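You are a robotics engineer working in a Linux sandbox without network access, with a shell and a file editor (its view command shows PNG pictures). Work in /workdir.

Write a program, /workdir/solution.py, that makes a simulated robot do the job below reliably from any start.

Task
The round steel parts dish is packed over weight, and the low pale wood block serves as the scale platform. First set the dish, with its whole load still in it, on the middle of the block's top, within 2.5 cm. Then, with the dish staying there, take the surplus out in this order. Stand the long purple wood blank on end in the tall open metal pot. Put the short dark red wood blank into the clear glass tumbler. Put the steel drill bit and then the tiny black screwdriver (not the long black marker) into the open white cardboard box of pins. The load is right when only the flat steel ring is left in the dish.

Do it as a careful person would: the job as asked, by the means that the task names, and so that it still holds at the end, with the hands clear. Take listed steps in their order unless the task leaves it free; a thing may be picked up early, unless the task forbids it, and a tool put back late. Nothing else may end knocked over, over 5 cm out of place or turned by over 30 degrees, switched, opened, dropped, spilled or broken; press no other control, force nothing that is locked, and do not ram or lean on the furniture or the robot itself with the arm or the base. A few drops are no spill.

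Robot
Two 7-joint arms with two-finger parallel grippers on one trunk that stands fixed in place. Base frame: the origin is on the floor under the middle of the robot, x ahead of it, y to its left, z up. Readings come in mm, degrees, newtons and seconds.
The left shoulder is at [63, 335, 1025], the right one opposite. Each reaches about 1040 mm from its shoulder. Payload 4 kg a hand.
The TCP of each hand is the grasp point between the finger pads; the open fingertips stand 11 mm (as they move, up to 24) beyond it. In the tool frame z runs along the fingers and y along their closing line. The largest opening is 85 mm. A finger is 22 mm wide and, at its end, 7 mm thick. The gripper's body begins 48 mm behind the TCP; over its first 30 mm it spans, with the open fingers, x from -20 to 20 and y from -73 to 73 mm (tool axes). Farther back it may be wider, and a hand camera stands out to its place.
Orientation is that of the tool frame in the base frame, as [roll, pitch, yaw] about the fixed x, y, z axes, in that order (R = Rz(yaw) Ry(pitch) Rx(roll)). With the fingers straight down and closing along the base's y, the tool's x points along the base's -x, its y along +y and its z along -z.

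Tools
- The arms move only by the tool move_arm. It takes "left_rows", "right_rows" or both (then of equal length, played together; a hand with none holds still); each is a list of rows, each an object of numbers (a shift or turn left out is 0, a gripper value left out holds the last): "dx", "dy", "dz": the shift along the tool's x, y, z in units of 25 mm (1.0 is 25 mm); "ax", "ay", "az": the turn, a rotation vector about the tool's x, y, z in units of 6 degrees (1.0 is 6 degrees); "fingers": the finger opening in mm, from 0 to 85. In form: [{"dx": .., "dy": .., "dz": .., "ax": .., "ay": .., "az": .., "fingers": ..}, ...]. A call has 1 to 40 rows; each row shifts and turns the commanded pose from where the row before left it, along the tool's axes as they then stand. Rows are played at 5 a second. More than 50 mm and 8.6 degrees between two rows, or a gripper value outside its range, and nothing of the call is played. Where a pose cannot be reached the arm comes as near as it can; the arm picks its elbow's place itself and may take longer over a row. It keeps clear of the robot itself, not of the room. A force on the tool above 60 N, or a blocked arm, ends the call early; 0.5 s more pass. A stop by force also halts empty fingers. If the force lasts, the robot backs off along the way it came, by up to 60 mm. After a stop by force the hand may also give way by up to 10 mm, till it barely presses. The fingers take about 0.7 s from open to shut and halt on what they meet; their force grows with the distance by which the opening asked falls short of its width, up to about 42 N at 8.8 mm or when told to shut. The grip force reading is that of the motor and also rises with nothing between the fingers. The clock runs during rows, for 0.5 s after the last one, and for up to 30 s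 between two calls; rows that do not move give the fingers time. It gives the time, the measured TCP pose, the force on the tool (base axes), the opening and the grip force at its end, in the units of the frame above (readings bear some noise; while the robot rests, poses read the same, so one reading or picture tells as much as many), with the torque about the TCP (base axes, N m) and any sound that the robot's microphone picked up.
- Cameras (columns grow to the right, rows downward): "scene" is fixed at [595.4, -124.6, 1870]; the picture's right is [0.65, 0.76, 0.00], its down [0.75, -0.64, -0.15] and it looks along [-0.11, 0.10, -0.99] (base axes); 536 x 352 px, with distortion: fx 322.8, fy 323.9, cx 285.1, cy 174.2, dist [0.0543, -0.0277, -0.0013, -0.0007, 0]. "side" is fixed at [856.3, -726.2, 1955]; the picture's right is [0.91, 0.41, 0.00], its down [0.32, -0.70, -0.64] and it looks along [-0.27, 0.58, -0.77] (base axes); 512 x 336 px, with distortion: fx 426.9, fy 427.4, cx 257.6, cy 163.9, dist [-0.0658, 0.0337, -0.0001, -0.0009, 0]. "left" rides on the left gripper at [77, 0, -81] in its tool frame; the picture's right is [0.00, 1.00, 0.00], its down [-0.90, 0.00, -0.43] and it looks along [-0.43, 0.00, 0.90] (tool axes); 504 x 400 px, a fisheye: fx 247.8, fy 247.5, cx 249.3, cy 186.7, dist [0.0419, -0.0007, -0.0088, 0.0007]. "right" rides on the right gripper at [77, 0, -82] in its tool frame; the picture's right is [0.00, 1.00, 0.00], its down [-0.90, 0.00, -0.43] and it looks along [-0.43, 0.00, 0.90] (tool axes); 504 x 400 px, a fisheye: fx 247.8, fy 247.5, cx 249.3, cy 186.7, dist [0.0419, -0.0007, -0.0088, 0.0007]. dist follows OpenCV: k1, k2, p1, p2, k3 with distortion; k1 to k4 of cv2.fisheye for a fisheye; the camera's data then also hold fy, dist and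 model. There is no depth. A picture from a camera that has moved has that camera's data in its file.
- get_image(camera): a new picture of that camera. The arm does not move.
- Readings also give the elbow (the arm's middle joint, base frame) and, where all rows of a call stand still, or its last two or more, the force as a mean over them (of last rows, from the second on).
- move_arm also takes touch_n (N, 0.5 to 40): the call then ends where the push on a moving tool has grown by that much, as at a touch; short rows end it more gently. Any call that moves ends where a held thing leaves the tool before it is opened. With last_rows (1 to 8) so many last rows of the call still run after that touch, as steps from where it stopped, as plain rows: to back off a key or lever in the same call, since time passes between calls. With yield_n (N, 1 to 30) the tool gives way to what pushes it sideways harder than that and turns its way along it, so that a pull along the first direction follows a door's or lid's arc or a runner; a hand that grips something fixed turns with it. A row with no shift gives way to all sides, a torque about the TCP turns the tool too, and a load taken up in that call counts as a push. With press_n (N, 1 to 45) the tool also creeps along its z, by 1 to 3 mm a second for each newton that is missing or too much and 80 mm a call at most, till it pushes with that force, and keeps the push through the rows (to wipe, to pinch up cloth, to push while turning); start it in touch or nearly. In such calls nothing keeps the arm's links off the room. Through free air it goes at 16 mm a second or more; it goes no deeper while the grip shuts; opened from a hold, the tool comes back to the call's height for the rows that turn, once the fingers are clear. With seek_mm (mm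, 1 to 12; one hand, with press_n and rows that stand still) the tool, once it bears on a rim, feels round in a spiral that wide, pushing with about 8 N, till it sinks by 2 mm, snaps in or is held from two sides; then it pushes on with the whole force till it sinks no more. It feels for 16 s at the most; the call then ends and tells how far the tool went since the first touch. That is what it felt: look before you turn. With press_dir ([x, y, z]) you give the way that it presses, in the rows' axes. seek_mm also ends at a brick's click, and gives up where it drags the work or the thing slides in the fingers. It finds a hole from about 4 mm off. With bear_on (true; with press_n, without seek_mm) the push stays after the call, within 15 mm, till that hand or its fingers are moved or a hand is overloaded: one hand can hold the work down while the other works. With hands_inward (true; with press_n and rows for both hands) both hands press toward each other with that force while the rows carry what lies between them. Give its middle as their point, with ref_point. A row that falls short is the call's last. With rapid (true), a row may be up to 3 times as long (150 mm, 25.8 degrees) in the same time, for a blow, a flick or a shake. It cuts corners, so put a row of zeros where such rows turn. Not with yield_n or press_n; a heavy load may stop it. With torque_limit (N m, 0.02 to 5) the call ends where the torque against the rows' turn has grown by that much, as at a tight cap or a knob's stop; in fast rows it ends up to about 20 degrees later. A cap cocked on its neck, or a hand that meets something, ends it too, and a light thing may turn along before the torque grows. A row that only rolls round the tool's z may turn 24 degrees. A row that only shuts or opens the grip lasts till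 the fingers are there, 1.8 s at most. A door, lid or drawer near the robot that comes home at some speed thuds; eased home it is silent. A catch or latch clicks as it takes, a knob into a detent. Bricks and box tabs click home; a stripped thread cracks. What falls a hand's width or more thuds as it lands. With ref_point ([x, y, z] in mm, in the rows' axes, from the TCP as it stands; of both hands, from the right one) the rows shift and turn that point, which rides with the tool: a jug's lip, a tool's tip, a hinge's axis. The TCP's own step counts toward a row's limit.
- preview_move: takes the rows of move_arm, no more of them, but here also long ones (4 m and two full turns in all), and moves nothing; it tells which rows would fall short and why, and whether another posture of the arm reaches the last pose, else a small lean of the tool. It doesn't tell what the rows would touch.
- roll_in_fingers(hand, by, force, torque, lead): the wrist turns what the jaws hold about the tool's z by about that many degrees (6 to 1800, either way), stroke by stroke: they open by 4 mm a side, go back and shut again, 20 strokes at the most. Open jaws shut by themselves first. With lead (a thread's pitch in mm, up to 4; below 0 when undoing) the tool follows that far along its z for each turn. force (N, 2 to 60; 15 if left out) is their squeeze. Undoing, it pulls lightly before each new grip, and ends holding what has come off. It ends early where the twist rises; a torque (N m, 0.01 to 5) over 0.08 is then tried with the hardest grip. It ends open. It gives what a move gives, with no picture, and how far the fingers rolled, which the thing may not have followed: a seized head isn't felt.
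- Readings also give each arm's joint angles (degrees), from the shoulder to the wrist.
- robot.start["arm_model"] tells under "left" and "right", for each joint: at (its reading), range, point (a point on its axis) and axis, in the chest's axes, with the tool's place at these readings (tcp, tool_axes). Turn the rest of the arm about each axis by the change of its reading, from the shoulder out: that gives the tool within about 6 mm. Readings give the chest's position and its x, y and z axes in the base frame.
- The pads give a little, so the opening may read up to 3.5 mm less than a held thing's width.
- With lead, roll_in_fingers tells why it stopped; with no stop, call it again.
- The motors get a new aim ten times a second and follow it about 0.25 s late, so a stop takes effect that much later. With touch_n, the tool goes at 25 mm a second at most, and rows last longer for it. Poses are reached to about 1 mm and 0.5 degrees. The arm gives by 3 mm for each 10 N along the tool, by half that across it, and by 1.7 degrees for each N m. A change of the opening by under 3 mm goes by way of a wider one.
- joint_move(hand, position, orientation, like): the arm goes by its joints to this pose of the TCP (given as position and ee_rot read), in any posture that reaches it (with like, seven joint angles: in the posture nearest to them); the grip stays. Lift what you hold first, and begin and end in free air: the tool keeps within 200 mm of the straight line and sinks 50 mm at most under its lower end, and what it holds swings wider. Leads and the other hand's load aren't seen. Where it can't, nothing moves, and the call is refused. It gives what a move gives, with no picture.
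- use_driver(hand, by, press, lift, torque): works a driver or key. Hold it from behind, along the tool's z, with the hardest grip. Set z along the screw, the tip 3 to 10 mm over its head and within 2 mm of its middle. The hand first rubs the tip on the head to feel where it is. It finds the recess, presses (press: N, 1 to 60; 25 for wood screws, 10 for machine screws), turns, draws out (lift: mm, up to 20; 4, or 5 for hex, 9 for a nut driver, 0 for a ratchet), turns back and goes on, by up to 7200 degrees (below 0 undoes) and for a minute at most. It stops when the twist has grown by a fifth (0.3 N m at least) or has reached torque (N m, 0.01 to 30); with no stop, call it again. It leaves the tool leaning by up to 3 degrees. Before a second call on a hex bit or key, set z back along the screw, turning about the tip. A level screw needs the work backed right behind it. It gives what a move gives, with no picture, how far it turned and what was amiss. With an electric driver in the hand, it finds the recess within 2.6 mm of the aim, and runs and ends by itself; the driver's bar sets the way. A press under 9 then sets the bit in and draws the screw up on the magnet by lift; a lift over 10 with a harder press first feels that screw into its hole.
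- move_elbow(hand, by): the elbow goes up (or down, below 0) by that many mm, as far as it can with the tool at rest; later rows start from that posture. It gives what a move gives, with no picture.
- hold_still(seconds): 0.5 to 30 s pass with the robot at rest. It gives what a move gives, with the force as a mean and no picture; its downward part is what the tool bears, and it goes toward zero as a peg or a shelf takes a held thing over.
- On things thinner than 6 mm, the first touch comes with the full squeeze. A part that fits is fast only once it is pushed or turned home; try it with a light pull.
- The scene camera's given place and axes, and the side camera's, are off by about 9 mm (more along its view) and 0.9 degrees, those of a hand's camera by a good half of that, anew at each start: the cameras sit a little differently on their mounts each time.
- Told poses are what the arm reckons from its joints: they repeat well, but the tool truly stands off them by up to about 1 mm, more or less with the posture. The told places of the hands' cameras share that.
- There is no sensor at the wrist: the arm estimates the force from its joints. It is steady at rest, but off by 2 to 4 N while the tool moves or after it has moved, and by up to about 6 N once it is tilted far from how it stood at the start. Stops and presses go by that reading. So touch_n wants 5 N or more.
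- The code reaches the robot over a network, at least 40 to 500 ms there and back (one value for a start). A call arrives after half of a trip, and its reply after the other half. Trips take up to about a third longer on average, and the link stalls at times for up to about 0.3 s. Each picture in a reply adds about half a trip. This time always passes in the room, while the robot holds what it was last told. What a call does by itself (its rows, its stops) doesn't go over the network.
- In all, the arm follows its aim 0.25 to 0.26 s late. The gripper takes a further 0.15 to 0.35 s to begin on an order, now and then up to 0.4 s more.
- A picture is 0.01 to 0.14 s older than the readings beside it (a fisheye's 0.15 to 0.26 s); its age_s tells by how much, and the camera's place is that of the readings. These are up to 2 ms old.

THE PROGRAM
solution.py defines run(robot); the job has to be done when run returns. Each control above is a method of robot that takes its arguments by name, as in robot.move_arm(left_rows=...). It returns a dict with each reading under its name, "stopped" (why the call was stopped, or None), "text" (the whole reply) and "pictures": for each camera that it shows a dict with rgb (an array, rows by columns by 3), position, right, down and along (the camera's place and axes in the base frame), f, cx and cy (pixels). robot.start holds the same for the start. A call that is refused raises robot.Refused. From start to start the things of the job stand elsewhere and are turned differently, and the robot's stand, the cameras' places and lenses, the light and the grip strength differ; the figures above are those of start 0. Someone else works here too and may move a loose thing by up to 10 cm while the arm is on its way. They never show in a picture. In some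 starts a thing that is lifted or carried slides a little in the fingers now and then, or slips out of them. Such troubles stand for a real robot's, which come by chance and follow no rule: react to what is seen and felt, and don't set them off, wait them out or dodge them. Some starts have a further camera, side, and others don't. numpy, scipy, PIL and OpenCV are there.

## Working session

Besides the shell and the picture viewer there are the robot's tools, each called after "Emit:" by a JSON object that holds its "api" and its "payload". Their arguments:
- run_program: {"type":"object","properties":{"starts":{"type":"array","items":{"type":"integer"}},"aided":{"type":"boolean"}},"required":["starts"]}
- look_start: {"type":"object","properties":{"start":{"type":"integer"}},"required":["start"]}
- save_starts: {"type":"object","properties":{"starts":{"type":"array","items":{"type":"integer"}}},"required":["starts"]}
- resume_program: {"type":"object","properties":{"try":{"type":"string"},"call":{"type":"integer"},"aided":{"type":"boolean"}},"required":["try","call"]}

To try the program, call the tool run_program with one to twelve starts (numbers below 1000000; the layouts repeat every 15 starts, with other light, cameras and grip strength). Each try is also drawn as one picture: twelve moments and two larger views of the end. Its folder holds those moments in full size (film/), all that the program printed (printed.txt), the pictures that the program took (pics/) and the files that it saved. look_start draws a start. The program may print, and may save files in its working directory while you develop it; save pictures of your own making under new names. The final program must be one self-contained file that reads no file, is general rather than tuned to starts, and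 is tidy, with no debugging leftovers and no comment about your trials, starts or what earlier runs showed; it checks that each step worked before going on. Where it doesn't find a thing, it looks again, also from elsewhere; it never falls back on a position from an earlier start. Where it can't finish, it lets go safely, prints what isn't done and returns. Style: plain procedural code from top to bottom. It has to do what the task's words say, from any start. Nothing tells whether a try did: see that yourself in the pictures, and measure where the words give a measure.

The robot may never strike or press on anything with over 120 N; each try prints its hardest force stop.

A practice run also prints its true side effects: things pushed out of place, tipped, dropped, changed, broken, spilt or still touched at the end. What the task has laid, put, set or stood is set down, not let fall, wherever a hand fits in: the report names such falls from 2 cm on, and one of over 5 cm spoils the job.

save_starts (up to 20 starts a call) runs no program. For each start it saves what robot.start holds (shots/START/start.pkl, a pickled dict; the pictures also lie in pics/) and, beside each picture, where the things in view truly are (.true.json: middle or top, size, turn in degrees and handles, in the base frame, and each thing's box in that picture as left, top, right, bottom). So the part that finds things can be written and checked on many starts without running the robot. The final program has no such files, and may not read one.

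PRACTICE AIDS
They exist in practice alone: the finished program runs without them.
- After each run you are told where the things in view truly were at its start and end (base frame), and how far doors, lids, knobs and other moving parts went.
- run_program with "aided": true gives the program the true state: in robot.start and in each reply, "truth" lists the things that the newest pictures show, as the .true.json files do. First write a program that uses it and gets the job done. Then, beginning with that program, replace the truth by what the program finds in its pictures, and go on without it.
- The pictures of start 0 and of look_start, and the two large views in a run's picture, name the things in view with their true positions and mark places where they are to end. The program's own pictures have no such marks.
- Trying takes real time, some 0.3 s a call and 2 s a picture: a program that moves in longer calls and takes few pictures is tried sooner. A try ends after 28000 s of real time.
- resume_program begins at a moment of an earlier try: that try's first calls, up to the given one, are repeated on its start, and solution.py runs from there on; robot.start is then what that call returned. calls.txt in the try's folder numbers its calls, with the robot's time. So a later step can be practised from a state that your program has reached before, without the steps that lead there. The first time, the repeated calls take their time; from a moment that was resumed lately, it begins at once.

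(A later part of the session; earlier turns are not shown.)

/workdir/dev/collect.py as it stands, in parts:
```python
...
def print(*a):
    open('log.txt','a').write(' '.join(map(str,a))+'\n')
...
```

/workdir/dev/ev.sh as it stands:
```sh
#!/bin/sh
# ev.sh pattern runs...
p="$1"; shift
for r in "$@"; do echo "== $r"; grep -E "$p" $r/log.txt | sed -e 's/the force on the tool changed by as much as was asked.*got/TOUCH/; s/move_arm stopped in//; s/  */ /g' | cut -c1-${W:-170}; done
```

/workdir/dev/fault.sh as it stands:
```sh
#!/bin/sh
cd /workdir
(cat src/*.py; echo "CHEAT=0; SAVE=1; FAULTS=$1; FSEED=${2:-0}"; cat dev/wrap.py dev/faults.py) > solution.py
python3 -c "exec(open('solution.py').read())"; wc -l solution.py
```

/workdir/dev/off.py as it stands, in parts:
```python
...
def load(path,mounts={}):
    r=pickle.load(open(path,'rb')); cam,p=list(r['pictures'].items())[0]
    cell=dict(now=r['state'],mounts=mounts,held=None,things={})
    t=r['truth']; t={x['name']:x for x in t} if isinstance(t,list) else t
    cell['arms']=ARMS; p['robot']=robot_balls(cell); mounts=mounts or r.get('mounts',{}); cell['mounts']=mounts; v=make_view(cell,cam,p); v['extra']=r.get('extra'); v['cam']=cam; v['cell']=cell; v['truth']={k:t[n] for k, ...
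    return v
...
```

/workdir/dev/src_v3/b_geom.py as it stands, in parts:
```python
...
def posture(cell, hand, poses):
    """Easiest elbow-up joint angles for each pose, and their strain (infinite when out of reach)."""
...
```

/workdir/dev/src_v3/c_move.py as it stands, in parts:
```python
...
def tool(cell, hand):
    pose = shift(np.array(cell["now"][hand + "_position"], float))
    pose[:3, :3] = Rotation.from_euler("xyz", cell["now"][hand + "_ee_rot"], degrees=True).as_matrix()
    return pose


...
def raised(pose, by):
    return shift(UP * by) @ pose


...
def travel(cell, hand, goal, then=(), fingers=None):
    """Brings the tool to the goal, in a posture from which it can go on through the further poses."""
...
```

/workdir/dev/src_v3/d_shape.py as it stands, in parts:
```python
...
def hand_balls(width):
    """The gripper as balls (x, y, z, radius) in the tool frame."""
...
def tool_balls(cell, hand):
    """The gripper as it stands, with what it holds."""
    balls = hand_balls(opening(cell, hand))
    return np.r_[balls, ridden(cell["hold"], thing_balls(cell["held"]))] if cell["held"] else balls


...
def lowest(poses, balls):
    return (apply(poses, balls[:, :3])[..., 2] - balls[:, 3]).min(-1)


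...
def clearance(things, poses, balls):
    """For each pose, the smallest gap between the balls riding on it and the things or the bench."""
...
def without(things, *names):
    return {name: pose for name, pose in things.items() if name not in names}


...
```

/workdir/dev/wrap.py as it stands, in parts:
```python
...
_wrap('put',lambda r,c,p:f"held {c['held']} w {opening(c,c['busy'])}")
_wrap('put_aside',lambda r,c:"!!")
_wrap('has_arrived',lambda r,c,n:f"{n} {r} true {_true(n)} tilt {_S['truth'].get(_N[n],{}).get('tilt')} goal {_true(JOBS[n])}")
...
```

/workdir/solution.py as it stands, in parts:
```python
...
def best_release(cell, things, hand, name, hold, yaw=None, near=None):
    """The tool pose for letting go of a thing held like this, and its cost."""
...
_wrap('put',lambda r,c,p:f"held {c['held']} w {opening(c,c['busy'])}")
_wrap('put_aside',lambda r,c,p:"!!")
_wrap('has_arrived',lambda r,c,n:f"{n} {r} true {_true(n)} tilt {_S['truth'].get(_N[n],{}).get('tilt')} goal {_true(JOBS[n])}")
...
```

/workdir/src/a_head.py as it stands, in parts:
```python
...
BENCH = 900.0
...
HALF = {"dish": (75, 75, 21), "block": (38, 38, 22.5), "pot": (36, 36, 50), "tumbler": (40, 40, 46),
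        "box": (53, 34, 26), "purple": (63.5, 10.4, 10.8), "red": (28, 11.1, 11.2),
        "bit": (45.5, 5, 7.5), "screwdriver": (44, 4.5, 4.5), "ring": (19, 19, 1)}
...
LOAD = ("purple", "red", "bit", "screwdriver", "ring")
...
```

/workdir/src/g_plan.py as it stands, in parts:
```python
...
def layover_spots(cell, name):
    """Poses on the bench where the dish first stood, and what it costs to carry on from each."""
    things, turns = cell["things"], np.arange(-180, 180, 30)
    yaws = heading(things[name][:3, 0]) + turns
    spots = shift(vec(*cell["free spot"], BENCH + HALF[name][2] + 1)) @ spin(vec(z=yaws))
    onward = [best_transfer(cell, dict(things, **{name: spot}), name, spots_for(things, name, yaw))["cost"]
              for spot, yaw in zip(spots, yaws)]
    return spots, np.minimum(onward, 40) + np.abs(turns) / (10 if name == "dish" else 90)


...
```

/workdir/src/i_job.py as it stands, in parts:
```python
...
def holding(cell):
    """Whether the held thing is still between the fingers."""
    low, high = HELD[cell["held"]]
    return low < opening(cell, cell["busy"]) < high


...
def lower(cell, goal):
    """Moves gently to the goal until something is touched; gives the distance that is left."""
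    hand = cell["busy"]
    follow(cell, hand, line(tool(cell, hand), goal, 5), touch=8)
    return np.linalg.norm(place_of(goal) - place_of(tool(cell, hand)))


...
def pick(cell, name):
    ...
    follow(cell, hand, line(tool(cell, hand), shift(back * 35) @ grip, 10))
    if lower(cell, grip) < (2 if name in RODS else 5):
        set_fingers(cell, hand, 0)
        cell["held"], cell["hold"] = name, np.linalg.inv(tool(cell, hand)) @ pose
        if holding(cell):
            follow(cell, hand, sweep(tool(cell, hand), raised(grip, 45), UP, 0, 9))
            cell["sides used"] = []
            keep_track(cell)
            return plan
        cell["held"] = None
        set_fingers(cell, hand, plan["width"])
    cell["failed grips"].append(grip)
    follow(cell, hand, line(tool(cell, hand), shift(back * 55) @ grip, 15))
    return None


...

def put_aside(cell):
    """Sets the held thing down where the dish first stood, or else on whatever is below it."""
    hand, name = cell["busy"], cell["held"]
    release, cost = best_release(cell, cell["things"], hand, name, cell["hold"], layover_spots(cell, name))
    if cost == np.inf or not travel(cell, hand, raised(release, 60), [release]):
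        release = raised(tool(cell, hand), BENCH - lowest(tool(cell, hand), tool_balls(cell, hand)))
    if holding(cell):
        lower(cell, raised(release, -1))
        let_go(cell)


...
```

```bash
cd /workdir && python3 - <<'EOF'
def sub(f,a,b,n=1):
    s=open(f).read(); assert s.count(a)==n,(f,a,s.count(a)); open(f,'w').write(s.replace(a,b))
j='src/i_job.py'
sub(j,'''def put_aside(cell):
    """Sets the held thing down where the dish first stood, or else on whatever is below it."""
    hand, name = cell["busy"], cell["held"]
    release, cost = best_release(cell, cell["things"], hand, name, cell["hold"], layover_spots(cell, name))
    if''','''def put_aside(cell, plan):
    """Sets the held thing down where the dish first stood, or else on whatever is below it."""
    hand, name, release, cost = cell["busy"], cell["held"], plan["release"], plan["cost"]
    if not plan["layover"]:
        release, cost = best_release(cell, cell["things"], hand, name, cell["hold"], layover_spots(cell, name))
    if''')
sub(j,'put_aside(cell)\n','put_aside(cell, plan)\n')
sub('dev/wrap.py','''lambda r,c:"!!")''','''lambda r,c,p:"!!")''')
EOF
grep FAULTS= runs/012_start19/solution.py; python3 dev/p12.py 0 > /tmp/a.txt & python3 dev/p12.py 1 > /tmp/b.txt; wait; cat /tmp/a.txt /tmp/b.txt | sort -n
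```

```text
CHEAT=0; SAVE=1; FAULTS={'stale':1,'purple':['aside','drop'],'red':['aside','drop'],'bit':['offset'],'screwdriver':['aside','drop']}; FSEED=0
 0 turn   0 4s |dis r c17.1 w22 t20>20 |pur r c1.6 w38 t24>60 |red r c6.8 w30 t30>15 z953 p45 a24 g5.3 |bit r c2.0 w24 t0>12 z921 p12 |scr r c5.1 w17 t0>0
 1 turn   0 7s |dis r c20.2 w22 t20>20 |pur r c2.3 w38 t24>60 |red r c6.9 w30 t30>15 z953 p45 a24 g5.3 |bit l c3.5 w24 t15>3 z921 p12 |scr r c6.0 w17 t15>15
 2 turn   0 4s |dis r c19.3 w22 t20>20 |pur r c2.0 w38 t24>60 |red r c7.4 w30 t30>15 z953 p45 a24 g5.3 |bit r c2.5 w24 t0>12 z921 p12 |scr r c5.8 w17 t15>15
 3 turn   0 7s |dis r c25.5 w22 t20>20 |pur r c2.4 w38 t24>60 |red r c8.0 w30 t30>15 z953 p45 a24 g5.3 |bit r c5.6 w24 t15>17 z929 p24 |scr r c7.8 w17 t0>19
 4 turn   0 7s |dis r c20.5 w22 t20>20 |pur r c2.9 w38 t24>60 |red r c6.8 w30 t30>15 z953 p45 a24 g5.3 |bit l c3.3 w24 t15>3 z921 p12 |scr r c6.0 w17 t15>15
 5 turn   0 3s |dis r c17.4 w22 t20>20 |pur r c1.7 w38 t24>60 |red r c6.8 w30 t30>15 z953 p45 a24 g5.3 |bit r c2.0 w24 t0>12 z921 p12 |scr r c5.1 w17 t0>0
 6 turn   0 6s |dis r c18.4 w22 t20>20 |pur r c1.7 w38 t24>60 |red r c6.8 w30 t30>15 z953 p45 a24 g5.3 |bit r c2.5 w24 t0>12 z921 p12 |scr r c5.8 w17 t15>15
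 7 turn   0 13s |dis r c21.3 w22 t20>20 |pur r c1.7 w38 t24>60 |red r c6.9 w30 t30>15 z953 p45 a24 g5.3 |bit l c4.4 w24 t15>39 z929 p24 |scr l c6.8 w17 t15>15
 8 turn   0 9s |dis r c23.6 w22 t20>20 |pur l c6.1 w38 t36>60 |red r c7.2 w30 t30>15 z953 p45 a24 g5.3 |bit r c3.0 w24 t0>24 z929 p24 |scr r c5.8 w17 t15>15
 9 turn   0 6s |dis r c21.3 w22 t20>20 |pur r c2.2 w38 t34>50 |red r c9.0 w30 t30>15 z953 p45 a24 g5.3 |bit r c2.7 w24 t15>3 z921 p12 |scr r c5.8 w17 t15>15
10 turn   0 4s |dis r c20.0 w22 t20>20 |pur r c2.2 w38 t24>60 |red r c7.8 w30 t30>15 z953 p45 a24 g5.3 |bit r c2.6 w24 t15>3 z921 p12 |scr r c5.8 w17 t15>15
11 turn   0 4s |dis r c17.6 w22 t20>20 |pur r c1.6 w38 t24>60 |red r c7.3 w30 t30>15 z953 p45 a24 g5.3 |bit r c2.0 w24 t0>12 z921 p12 |scr r c5.1 w17 t0>0
12 turn   0 4s |dis r c17.4 w22 t20>20 |pur r c1.7 w38 t24>60 |red r c6.8 w30 t30>15 z953 p45 a24 g5.3 |bit r c2.0 w24 t0>12 z921 p12 |scr r c5.1 w17 t0>0
13 turn   0 12s |dis r c26.0 w22 t20>20 |pur r c1.6 w38 t24>60 |red r c8.5 w30 t30>30 z955 p60 a24 g3.5 |bit r c4.9 w24 t15>39 z929 p24 |scr r c8.9 w17 t0>28
14 turn   0 6s |dis r c21.5 w22 t20>20 |pur r c1.9 w38 t24>60 |red r c7.2 w30 t30>15 z953 p45 a24 g5.3 |bit r c3.7 w24 t0>24 z929 p24 |scr r c7.1 w17 t15>15
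```

```bash
cd /workdir && dev/fault.sh "{'stale':1,'purple':['aside','drop'],'red':['aside','drop'],'bit':['offset'],'screwdriver':['aside','drop']}" 0
```

```text
1338 solution.py
```

Emit:
{"api": "run_program", "payload": {"starts": [17,18,19,20], "aided": true}}

```text
start 17: the program ran to its end; ended at 553 s after 342 calls; force stops 0; side effects: none; picture: runs/013_start17/film.png
truly, at the start (base frame, mm): steel parts dish middle [612.0, 120.0, 921.0], turned -90.0 degrees; low wood block middle [674.0, -199.0, 922.0], turned 174.0 degrees; purple wood blank middle [612.0, 119.0, 936.0], turned -90.0 degrees; tin pot middle [873.0, -188.0, 950.0], turned 22.0 degrees; red hardwood blank middle [642.0, 127.0, 924.0], turned -91.0 degrees; tumbler middle [517.0, -235.0, 946.0], turned -103.0 degrees; 20 mm Forstner bit middle [606.0, 98.0, 922.0], turned -109.0 degrees; box of panel pins middle [472.0, -101.0, 926.0], turned 4.0 degrees; mini screwdriver middle [612.0, 157.0, 918.0], turned -87.0 degrees; opener plate middle [612.0, 120.0, 915.0], turned -91.0 degrees; wax tin lid middle [582.0, 350.0, 931.0], turned -90.0 degrees; wax tin middle [582.0, 350.0, 916.0], turned -90.0 degrees
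truly, at the end (base frame, mm): steel parts dish middle [675.0, -201.0, 966.0], turned -91.0 degrees; low wood block middle [674.0, -199.0, 922.0], turned 174.0 degrees; purple wood blank middle [873.0, -189.0, 967.0], turned -60.0 degrees; tin pot middle [873.0, -188.0, 950.0], turned 22.0 degrees; red hardwood blank middle [515.0, -230.0, 940.0], turned 121.0 degrees; tumbler middle [517.0, -235.0, 946.0], turned -103.0 degrees; 20 mm Forstner bit middle [466.0, -100.0, 911.0], turned -75.0 degrees; box of panel pins middle [469.0, -101.0, 926.0], turned 4.0 degrees; mini screwdriver middle [477.0, -129.0, 908.0], turned 95.0 degrees; black marker cap middle [532.0, -474.0, 907.0], turned -167.0 degrees; black marker middle [546.0, -532.0, 906.0], turned -167.0 degrees; wax tin lid middle [582.0, 350.0, 931.0], turned -90.0 degrees; cotton rag middle [595.0, 558.0, 901.0], its own corners [[482.0, 647.0, 901.0], [504.0, 451.0, 901.0], [701.0, 472.0, 901.0], [680.0, 668.0, 901.0]], 100% lying open; wax tin middle [582.0, 350.0, 916.0], turned -90.0 degrees
Done: only the ring is left in the dish on the block.

start 18: the program ran to its end; ended at 492 s after 307 calls; force stops 0; side effects: none; picture: runs/013_start18/film.png
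truly, at the start (base frame, mm): steel parts dish middle [662.0, 120.0, 921.0], turned -90.0 degrees; low wood block middle [672.0, -270.0, 922.0], turned 139.0 degrees; purple wood blank middle [662.0, 119.0, 936.0], turned -90.0 degrees; tin pot middle [938.0, -80.0, 950.0], turned 67.0 degrees; red hardwood blank middle [692.0, 127.0, 924.0], turned -91.0 degrees; tumbler middle [521.0, -194.0, 946.0], turned 8.0 degrees; 20 mm Forstner bit middle [656.0, 98.0, 922.0], turned -109.0 degrees; box of panel pins middle [732.0, -90.0, 926.0], turned -51.0 degrees; mini screwdriver middle [662.0, 157.0, 918.0], turned -87.0 degrees; cotton rag middle [645.0, 558.0, 901.0], its own corners [[532.0, 647.0, 901.0], [554.0, 451.0, 901.0], [751.0, 472.0, 901.0], [730.0, 668.0, 901.0]], 100% lying open
truly, at the end (base frame, mm): steel parts dish middle [671.0, -271.0, 966.0], turned -87.0 degrees; low wood block middle [672.0, -270.0, 922.0], turned 139.0 degrees; purple wood blank middle [939.0, -78.0, 967.0], turned 44.0 degrees; tin pot middle [938.0, -80.0, 950.0], turned 67.0 degrees; red hardwood blank middle [522.0, -193.0, 922.0], turned 86.0 degrees; tumbler middle [521.0, -194.0, 946.0], turned 8.0 degrees; 20 mm Forstner bit middle [741.0, -75.0, 911.0], turned 48.0 degrees; box of panel pins middle [732.0, -90.0, 926.0], turned -51.0 degrees; mini screwdriver middle [712.0, -109.0, 908.0], turned 38.0 degrees; black marker cap middle [582.0, -474.0, 907.0], turned -167.0 degrees; black marker middle [596.0, -533.0, 906.0], turned -167.0 degrees; wax tin lid middle [632.0, 350.0, 931.0], turned -90.0 degrees; cotton rag middle [645.0, 558.0, 901.0], its own corners [[532.0, 647.0, 901.0], [554.0, 451.0, 901.0], [751.0, 472.0, 901.0], [730.0, 668.0, 901.0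]], 100% lying open; wax tin middle [632.0, 350.0, 916.0], turned -90.0 degrees; opener plate middle [667.0, -270.0, 960.0], turned -89.0 degrees
truly, parts that move: right finish cupboard door turns from 0 (shut) to 108 (open) degrees: 0 at the start, 0 to 0 on the way, 0 at the end; top tool unit drawer slides from 0 (shut) to 475 (open) mm: 0 at the start, 0 to 0 on the way, 0 at the end
Done: only the ring is left in the dish on the block.

start 19: the program ran to its end; ended at 484 s after 319 calls; force stops 0; side effects: none; picture: runs/013_start19/film.png
truly, at the start (base frame, mm): steel parts dish middle [662.0, 170.0, 921.0], turned -90.0 degrees; low wood block middle [616.0, -8.0, 922.0], turned 158.0 degrees; purple wood blank middle [662.0, 169.0, 936.0], turned -90.0 degrees; tin pot middle [943.0, 31.0, 950.0], turned -147.0 degrees; red hardwood blank middle [692.0, 177.0, 924.0], turned -91.0 degrees; tumbler middle [543.0, -249.0, 946.0], turned -124.0 degrees; 20 mm Forstner bit middle [656.0, 148.0, 922.0], turned -109.0 degrees; box of panel pins middle [509.0, 202.0, 926.0], turned 77.0 degrees; mini screwdriver middle [662.0, 207.0, 918.0], turned -87.0 degrees; opener plate middle [662.0, 170.0, 915.0], turned -91.0 degrees
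truly, at the end (base frame, mm): steel parts dish middle [615.0, -8.0, 966.0], turned -86.0 degrees; low wood block middle [616.0, -8.0, 922.0], turned 158.0 degrees; purple wood blank middle [947.0, 33.0, 967.0], turned 45.0 degrees; tin pot middle [943.0, 31.0, 950.0], turned -147.0 degrees; red hardwood blank middle [542.0, -250.0, 923.0], turned -13.0 degrees; tumbler middle [543.0, -249.0, 946.0], turned -124.0 degrees; 20 mm Forstner bit middle [507.0, 203.0, 911.0], turned 0.0 degrees; box of panel pins middle [509.0, 202.0, 926.0], turned 77.0 degrees; mini screwdriver middle [481.0, 209.0, 908.0], turned 165.0 degrees; black marker middle [596.0, -483.0, 906.0], turned -167.0 degrees; black marker cap middle [582.0, -424.0, 907.0], turned -167.0 degrees; wax tin lid middle [632.0, 400.0, 931.0], turned -90.0 degrees; wax tin middle [632.0, 400.0, 916.0], turned -90.0 degrees; cotton rag middle [645.0, 608.0, 901.0], its own corners [[532.0, 697.0, 901.0], [554.0, 501.0, 901.0], [751.0, 522.0, 901.0], [730.0, 718.0, 901.0]], 100% lying open
truly, parts that move: top tool unit drawer slides from 0 (shut) to 475 (open) mm: 0 at the start, 0 to 0 on the way, 0 at the end
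Done: only the ring is left in the dish on the block.

start 20: the program ran to its end; ended at 369 s after 210 calls; force stops 0; side effects: bit is still touched; picture: runs/013_start20/film.png
truly, at the start (base frame, mm): steel parts dish middle [612.0, 120.0, 921.0], turned -90.0 degrees; low wood block middle [491.0, -180.0, 922.0], turned 89.0 degrees; purple wood blank middle [612.0, 119.0, 936.0], turned -90.0 degrees; tin pot middle [896.0, 82.0, 950.0], turned -166.0 degrees; red hardwood blank middle [642.0, 127.0, 924.0], turned -91.0 degrees; tumbler middle [677.0, -228.0, 946.0], turned 2.0 degrees; 20 mm Forstner bit middle [606.0, 98.0, 922.0], turned -109.0 degrees; box of panel pins middle [549.0, -59.0, 926.0], turned 67.0 degrees; mini screwdriver middle [612.0, 157.0, 918.0], turned -87.0 degrees; opener plate middle [612.0, 120.0, 915.0], turned -91.0 degrees; wax tin lid middle [582.0, 350.0, 931.0], turned -90.0 degrees; wax tin middle [582.0, 350.0, 916.0], turned -90.0 degrees
truly, at the end (base frame, mm): steel parts dish middle [490.0, -180.0, 966.0], turned -95.0 degrees; low wood block middle [491.0, -180.0, 922.0], turned 89.0 degrees; purple wood blank middle [891.0, -1.0, 967.0], turned -93.0 degrees; tin pot middle [891.0, -2.0, 950.0], turned -163.0 degrees; red hardwood blank middle [676.0, -229.0, 922.0], turned -1.0 degrees; tumbler middle [677.0, -228.0, 946.0], turned 2.0 degrees; 20 mm Forstner bit middle [482.0, -200.0, 1011.0], turned -114.0 degrees; box of panel pins middle [549.0, -59.0, 926.0], turned 67.0 degrees; mini screwdriver middle [493.0, -143.0, 964.0], turned -92.0 degrees; opener plate middle [490.0, -180.0, 960.0], turned -95.0 degrees; black marker cap middle [532.0, -474.0, 907.0],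 turned -167.0 degrees; wax tin lid middle [582.0, 350.0, 931.0], turned -90.0 degrees; cotton rag middle [595.0, 558.0, 901.0], its own corners [[482.0, 647.0, 901.0], [504.0, 451.0, 901.0], [701.0, 472.0, 901.0], [680.0, 668.0, 901.0]], 100% lying open; battery charger middle [792.0, -320.0, 920.0], turned -90.0 degrees; wax tin middle [582.0, 350.0, 916.0], turned -90.0 degrees; black marker middle [546.0, -532.0, 906.0], turned -167.0 degrees
truly, parts that move: right finish cupboard door turns from 0 (shut) to 108 (open) degrees: 0 at the start, 0 to 0 on the way, 0 at the end; top tool unit drawer slides from 0 (shut) to 475 (open) mm: 0 at the start, 0 to 0 on the way, 0 at the end
solution.py:1290: RuntimeWarning: invalid value encountered in arccos
  _tl=lambda q:round(float(np.degrees(np.arccos(-q[2,2]))))
CRASH
```

```bash
cd /workdir && sed -i 's/np.arccos(-q\[2,2\])/np.arccos(np.clip(-q[2,2],-1,1))/' dev/wrap.py && dev/ev.sh 'FAULT|DROPPED|OFFSET|!!|\?\?|NONE|STOP.*left the|FAILED|False|swing|Trace|Error|MOVED' runs/013_start* | cut -c1-230
```

```text
== runs/013_start17
 28.9 c20 FAULT stale tumbler [94.2 13.1 0. ]
 62.0 c33 is_missing tumbler 20 ??
 62.0 c33 shows_elsewhere tumbler !!
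 62.0 c33 pick dish NONE
 98.5 c51 FAULT dish none
 152.4 c85 FAULT purple aside
 165.0 c90 put_aside !!
 172.6 c94 has_arrived purple False true [612. 118. 911.] tilt 90 goal [ 873. -188. 950.]
 268.4 c154 FAULT red drop
 273.9 c156 DROPPED at [ 567.7 -270.2 1044.8]
 282.4 c162 has_arrived red False true [ 606. -342. 911.] tilt 90 goal [ 517. -235. 946.]
 311.1 c182 pick red NONE
 371.6 c219 MOVED red hardwood blank [519.0, -237.0, 942.0] 121.0 -> [515.0, -230.0, 940.0] 121.0 90 during move_arm ['put', 'set_fingers:right'] tcp [ 514.3 -229.9 982.6
 404.8 c242 FAULT bit offset
 410.9 c246 OFFSET 7.910487819255737
 431.9 c259 MOVED 20 mm Forstner bit [455.0, -100.0, 937.0] -17.0 -> [458.0, -100.0, 936.0] -18.0 130 during move_arm ['put', 'set_fingers:right'] tcp [ 447.9 -100.6 957.
 433.8 c260 MOVED 20 mm Forstner bit [458.0, -100.0, 936.0] -18.0 -> [466.0, -99.0, 911.0] -69.0 94 during move_arm ['do_step:bit', 'put'] tcp [ 447.7 -101.2 1021.9]
 464.4 c282 FAULT screwdriver drop
 469.7 c284 DROPPED at [ 475.7 -21.7 1033. ]
 477.6 c290 has_arrived screwdriver False true [451. -19. 905.] tilt 90 goal [ 469. -101. 926.]
 503.5 c311 is_missing tumbler 20 ??
 512.7 c316 is_missing tumbler 20 ??
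 529.3 c327 MOVED mini screwdriver [470.0, -100.0, 921.0] -82.0 -> [477.0, -129.0, 908.0] 95.0 90 during move_arm ['put', 'set_fingers:right'] tcp [ 459.8 -101.6 946.2]
== runs/013_start18
 28.4 c20 FAULT stale tumbler [16.5 69.3 0. ]
 61.7 c33 is_missing tumbler 20 ??
 68.2 c36 MOVED red hardwood blank [692.0, 127.0, 924.0] -91.0 -> [689.0, 133.0, 925.0] -87.0 0 during move_arm ['pick:dish', 'set_fingers:right'] tcp [599.1 85. 940.7]
 68.2 c36 MOVED mini screwdriver [662.0, 157.0, 918.0] -87.0 -> [657.0, 159.0, 918.0] -83.0 91 during move_arm ['pick:dish', 'set_fingers:right'] tcp [599.1 85. 940.7]
 70.3 c38 is_missing tumbler 20 ??
 70.3 c38 FAULT dish none
 114.7 c67 is_missing tumbler 20 ??
 114.7 c67 shows_elsewhere tumbler !!
 114.7 c67 pick purple NONE
 144.0 c85 FAULT purple aside
 156.7 c90 put_aside !!
 164.8 c94 has_arrived purple False true [661. 120. 911.] tilt 90 goal [938. -80. 950.]
 259.1 c154 FAULT red drop
 266.2 c156 DROPPED at [ 534. -272.9 1071.6]
 273.8 c162 has_arrived red False true [ 596. -192. 910.] tilt 180 goal [ 521. -194. 946.]
 328.4 c199 MOVED red hardwood blank [521.0, -191.0, 944.0] 91.0 -> [522.0, -193.0, 922.0] 86.0 180 during move_arm ['put', 'set_fingers:right'] tcp [ 521.9 -197.1 986.4]
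 362.1 c222 FAULT bit offset
 370.6 c226 OFFSET -7.26481765726683
 381.7 c233 MOVED 20 mm Forstner bit [735.0, -80.0, 929.0] 132.0 -> [742.0, -75.0, 911.0] 47.0 94 during move_arm ['put', 'set_fingers:right'] tcp [731.8 -83.5 950. ]
 413.7 c256 FAULT screwdriver aside
 422.0 c259 put_aside !!
 427.1 c263 has_arrived screwdriver False true [ 668. -233. 964.] tilt 90 goal [732. -90. 926.]
 468.4 c292 MOVED mini screwdriver [742.0, -86.0, 927.0] 45.0 -> [712.0, -109.0, 908.0] 38.0 90 during move_arm ['put', 'set_fingers:right'] tcp [743.8 -96.7 950.9]
== runs/013_start19
 25.6 c20 FAULT stale tumbler [ 66.9 -13.5 0. ]
 53.6 c33 is_missing tumbler 20 ??
 53.6 c33 shows_elsewhere tumbler !!
 53.6 c33 pick dish NONE
 87.5 c49 MOVED steel parts dish [662.0, 170.0, 921.0] -90.0 -> [661.0, 173.0, 921.0] -86.0 1 during move_arm ['pick:dish', 'set_fingers:right'] tcp [599.6 135.7 940. ]
 87.5 c49 MOVED purple wood blank [662.0, 169.0, 936.0] -90.0 -> [661.0, 172.0, 936.0] -86.0 84 during move_arm ['pick:dish', 'set_fingers:right'] tcp [599.6 135.7 940. ]
 87.5 c49 MOVED red hardwood blank [692.0, 177.0, 924.0] -91.0 -> [690.0, 183.0, 925.0] -87.0 1 during move_arm ['pick:dish', 'set_fingers:right'] tcp [599.6 135.7 940. ]
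 87.5 c49 MOVED mini screwdriver [662.0, 207.0, 918.0] -87.0 -> [658.0, 209.0, 919.0] -83.0 90 during move_arm ['pick:dish', 'set_fingers:right'] tcp [599.6 135.7 940. ]
 87.5 c49 MOVED opener plate [662.0, 170.0, 915.0] -91.0 -> [660.0, 173.0, 915.0] -86.0 1 during move_arm ['pick:dish', 'set_fingers:right'] tcp [599.6 135.7 940. ]
 89.8 c51 FAULT dish none
 139.3 c85 FAULT purple drop
 146.6 c87 DROPPED at [ 893.8 -60.9 1039.3]
 153.9 c93 has_arrived purple False true [798. -35. 911.] tilt 90 goal [943. 31. 950.]
 184.8 c119 pick purple right cost 8.0 w38 tilt 45>45 yaw None LAYOVER !!
 196.0 c124 put_aside !!
 201.1 c128 has_arrived purple False true [662. 171. 911.] tilt 90 goal [943. 31. 950.]
 300.9 c190 MOVED opener plate [614.0, -7.0, 960.0] -86.0 -> [611.0, -8.0, 960.0] -87.0 0 during move_arm ['pick:red', 'set_fingers:right'] tcp [643.9 -24.7 991.4]
 302.9 c192 FAULT red drop
 308.4 c194 DROPPED at [ 539.8 -240.5 1056.2]
 346.0 c220 FAULT bit offset
 352.6 c224 OFFSET 8.924959474047117
 368.2 c235 MOVED 20 mm Forstner bit [507.0, 204.0, 921.0] 42.0 -> [508.0, 203.0, 911.0] -4.0 94 during move_arm ['put', 'set_fingers:left'] tcp [504.6 195.7 945.6]
 397.7 c258 FAULT screwdriver aside
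 408.1 c263 put_aside !!
 413.0 c267 has_arrived screwdriver False true [662. 172. 905.] tilt 90 goal [509. 202. 926.]
 460.2 c304 MOVED mini screwdriver [508.0, 203.0, 921.0] 167.0 -> [502.0, 204.0, 920.0] 166.0 86 during move_arm ['put', 'set_fingers:left'] tcp [511.6 222.8 943. ]
 461.8 c305 MOVED mini screwdriver [502.0, 204.0, 920.0] 166.0 -> [481.0, 209.0, 908.0] 165.0 90 during move_arm ['do_step:screwdriver', 'put'] tcp [ 511.4 222.4 1007.4]
== runs/013_start20
 28.2 c20 FAULT stale box [-60.8 3.2 0. ]
 57.7 c33 is_missing box 20 ??
 66.7 c38 is_missing box 20 ??
 66.7 c38 shows_elsewhere box !!
 66.7 c38 FAULT dish none
 120.6 c72 FAULT purple drop
 127.5 c74 DROPPED at [ 772.9 -78.1 1031.8]
 135.0 c78 MOVED tin pot [896.0, 82.0, 950.0] -166.0 -> [891.0, -2.0, 950.0] -163.0 0 during move_arm ['inspect:pot', 'travel:right'] tcp [ 825.2 48.8 1036.8]
 136.2 c80 has_arrived purple False true [780. 25. 910.] tilt 0 goal [891. -2. 950.]
 233.3 c140 FAULT red aside
 267.7 c146 put_aside !!
 275.7 c150 has_arrived red False true [612. 121. 910.] tilt 0 goal [ 677. -228. 946.]
 335.6 c187 MOVED red hardwood blank [673.0, -226.0, 943.0] 0.0 -> [676.0, -229.0, 922.0] -1.0 0 during move_arm ['put', 'set_fingers:right'] tcp [ 679.4 -226.4 986.6]
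 368.8 c210 Traceback (most recent call last):
 _wrap('pick',lambda r,c,n:f"{n} "+('NONE' if r is None else f"{r['hand']} cost {r['cost']:.1f} w{r['width']} tilt {_tl(r['grip'])}>{_tl(r['release'])} yaw {r['yaw']}"+' 
ValueError: cannot convert float NaN to integer
```

```bash
cd /workdir && grep -n -B6 -A6 'FAULT screwdriver aside' runs/013_start18/log.txt | cut -c1-180; grep -n -B5 -A8 'pick red NONE' runs/013_start17/log.txt | cut -c1-180; cat > dev/r3.py <<'EOF'
exec(open('/workdir/dev/off.py').read())
for f in sorted(glob.glob('runs/013_start18/v*.pkl')):
    r=pickle.load(open(f,'rb')); h=r['extra']['held'].get('right')
    if h and h[0]=='screwdriver':
        v=load(f); cell=v['cell']; cell.update(things=v['extra']['things'],busy='right'); cell['failed grips']=[]; cell['free spot']=np.array([662,120.])
        sp,c=layover_spots(cell,'screwdriver'); P=sp@np.linalg.inv(h[1]); print(f,h[1],c,posture(cell,'right',P)[1],posture(cell,'right',raised(P,110))[1],clearance(without(cell['things'],*LOAD),P,hand_balls(17)),lowest(P,hand_balls(17)),sep='\n'); break
EOF
python3 dev/r3.py
```

```text
159- 405.7 c250 refit v60 dish at [ 670. -271.  966.] yaw 0 pitch 0 err [-0.7  0.5  0. ] fit 0.52 by [ 0.1 -0.3  0. ] [0. 0. 0.]
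160- 405.7 c250 refit v60 screwdriver at [ 667. -233.  964.] yaw 9 pitch 0 err [-1.2  0.2 -0.5] fit 0.59 by [-0.3 -0.   0. ] [0.  0.  0.3]
161- 410.0 c253 lower left 0.6 force [ 0.  -0.6  1.9] w 17.7
162- 411.6 c254 set_fingers 0 -> 9.2
163- 413.7 c255 INHAND screwdriver [14.4  0.1 21.8] tilt 90 w 9.2 ['do_step:screwdriver', 'pick:screwdriver']
164- 413.7 c256 pick screwdriver right cost 7.9 w17 tilt 0>19 yaw None
165: 413.7 c256 FAULT screwdriver aside
166- 418.6 c257 STOP move_arm stopped in row 11 (right hand): the force on the tool changed by as much as was asked; the commanded pose now lies on the row's line, as far along as 
167- 418.6 c257 lower left 59.9 force [ 0.7 -1.2  3.3] w 9.2
168- 420.2 c258 set_fingers 17 -> 17.2
169- 422.0 c259 put_aside !!
170- 427.1 c263 find_outline v63 box at [734. -88. 926.] yaw 129 pitch 0 err [1.8 2.4 0. ] fit 0.24
171- 427.1 c263 has_arrived screwdriver False true [ 668. -233.  964.] tilt 90 goal [732. -90. 926.]
106- 282.4 c162 colour_patch red 0
107- 282.4 c162 has_arrived red False true [ 606. -342.  911.] tilt 90 goal [ 517. -235.  946.]
108- 291.7 c170 find_blank v41 red at [ 604. -341.  911.] yaw 74 pitch 0 err [-2.5  1.1  0.2] fit 0.70
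109- 302.1 c178 find_blank v43 red at [ 604. -342.  909.] yaw 73 pitch -0 err [-1.8  0.2 -1.9] fit 0.57
110- 311.1 c182 refit v44 red at [ 606. -342.  909.] yaw 75 pitch -0 err [-0.3  0.2 -1.9] fit 0.30 by [ 1.5 -0.1 -0. ] [-0.  -0.   1.6]
111: 311.1 c182 pick red NONE
112- 324.0 c190 find_blank v46 red at [ 605. -343.  912.] yaw 74 pitch 2 err [-1.3 -0.9  1.1] fit 0.59
113- 333.5 c198 find_blank v48 red at [ 604. -343.  911.] yaw 73 pitch -0 err [-1.7 -0.8  0.3] fit 0.59
114- 340.8 c202 refit v49 red at [ 606. -344.  911.] yaw 73 pitch -0 err [ 0.  -2.   0.3] fit 0.56 by [ 1.7 -1.2  0. ] [0.  0.  0.4]
115- 345.7 c205 lower left 0.9 force [1.9 1.2 1.5] w 36.1
116- 347.3 c206 set_fingers 0 -> 21.3
117- 349.6 c207 INHAND red [13.7  0.6 39.8] tilt 90 w 21.3 ['do_step:red', 'pick:red']
118- 349.6 c208 pick red right cost 3.0 w36 tilt 50>10 yaw None
119- 357.0 c210 INHAND red [11.6 -0.4 40.7] tilt 90 w 20.9 ['inspect:tumbler', 'travel:right']
runs/013_start18/v62.pkl
[[ 1.    0.    0.   13.86]
 [ 0.   -1.   -0.   -0.66]
 [ 0.    0.   -1.   21.73]
 [ 0.    0.    0.    1.  ]]
[11.14 10.82 10.65 12.15 11.81 11.47 10.45 10.61 10.06 10.15 10.48 10.81]
[inf inf inf inf inf inf inf inf inf inf inf inf]
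[inf inf inf inf inf inf inf inf inf inf inf inf]
[2.95 2.95 2.95 2.95 2.95 2.95 2.95 2.95 2.95 2.95 2.95 2.95]
[902.95 902.95 902.95 902.95 902.95 902.95 902.95 902.95 902.95 902.95 902.95 902.95]
```

```bash
cd /workdir && python3 - <<'EOF'
def sub(f,a,b,n=1):
    s=open(f).read(); assert s.count(a)==n,(f,a,s.count(a)); open(f,'w').write(s.replace(a,b))
j='src/i_job.py'
sub(j,'''    """Sets the held thing down where the dish first stood, or else on whatever is below it."""
    hand, name, release, cost = cell["busy"], cell["held"], plan["release"], plan["cost"]
    if not plan["layover"]:
        release, cost = best_release(cell, cell["things"], hand, name, cell["hold"], layover_spots(cell, name))
    if cost == np.inf or not travel(cell, hand, raised(release, 60), [release]):
        release = raised(tool(cell, hand), BENCH - lowest(tool(cell, hand), tool_balls(cell, hand)))
    if holding(cell):
        lower(cell, raised(release, -1))
''','''    """Sets the held thing down where the dish first stood, else where it was taken, else on whatever is below it."""
    hand, name, release = cell["busy"], cell["held"], plan["release"]
    if not plan["layover"]:
        release, cost = best_release(cell, cell["things"], hand, name, cell["hold"], layover_spots(cell, name))
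        release = release if cost < np.inf else raised(plan["grip"], 2)
    if not travel(cell, hand, raised(release, 60), [release]):
        release = raised(tool(cell, hand), BENCH - lowest(tool(cell, hand), tool_balls(cell, hand)))
    if holding(cell):
        lower(cell, release)
''')
sub(j,'''            return plan
''','''            return dict(plan, grip=grip)
''')
sub('src/g_plan.py','BENCH + HALF[name][2] + 1))','BENCH + HALF[name][2] + 0.5))')
EOF
dev/build.sh 0 1
```

```text
1311 solution.py
```

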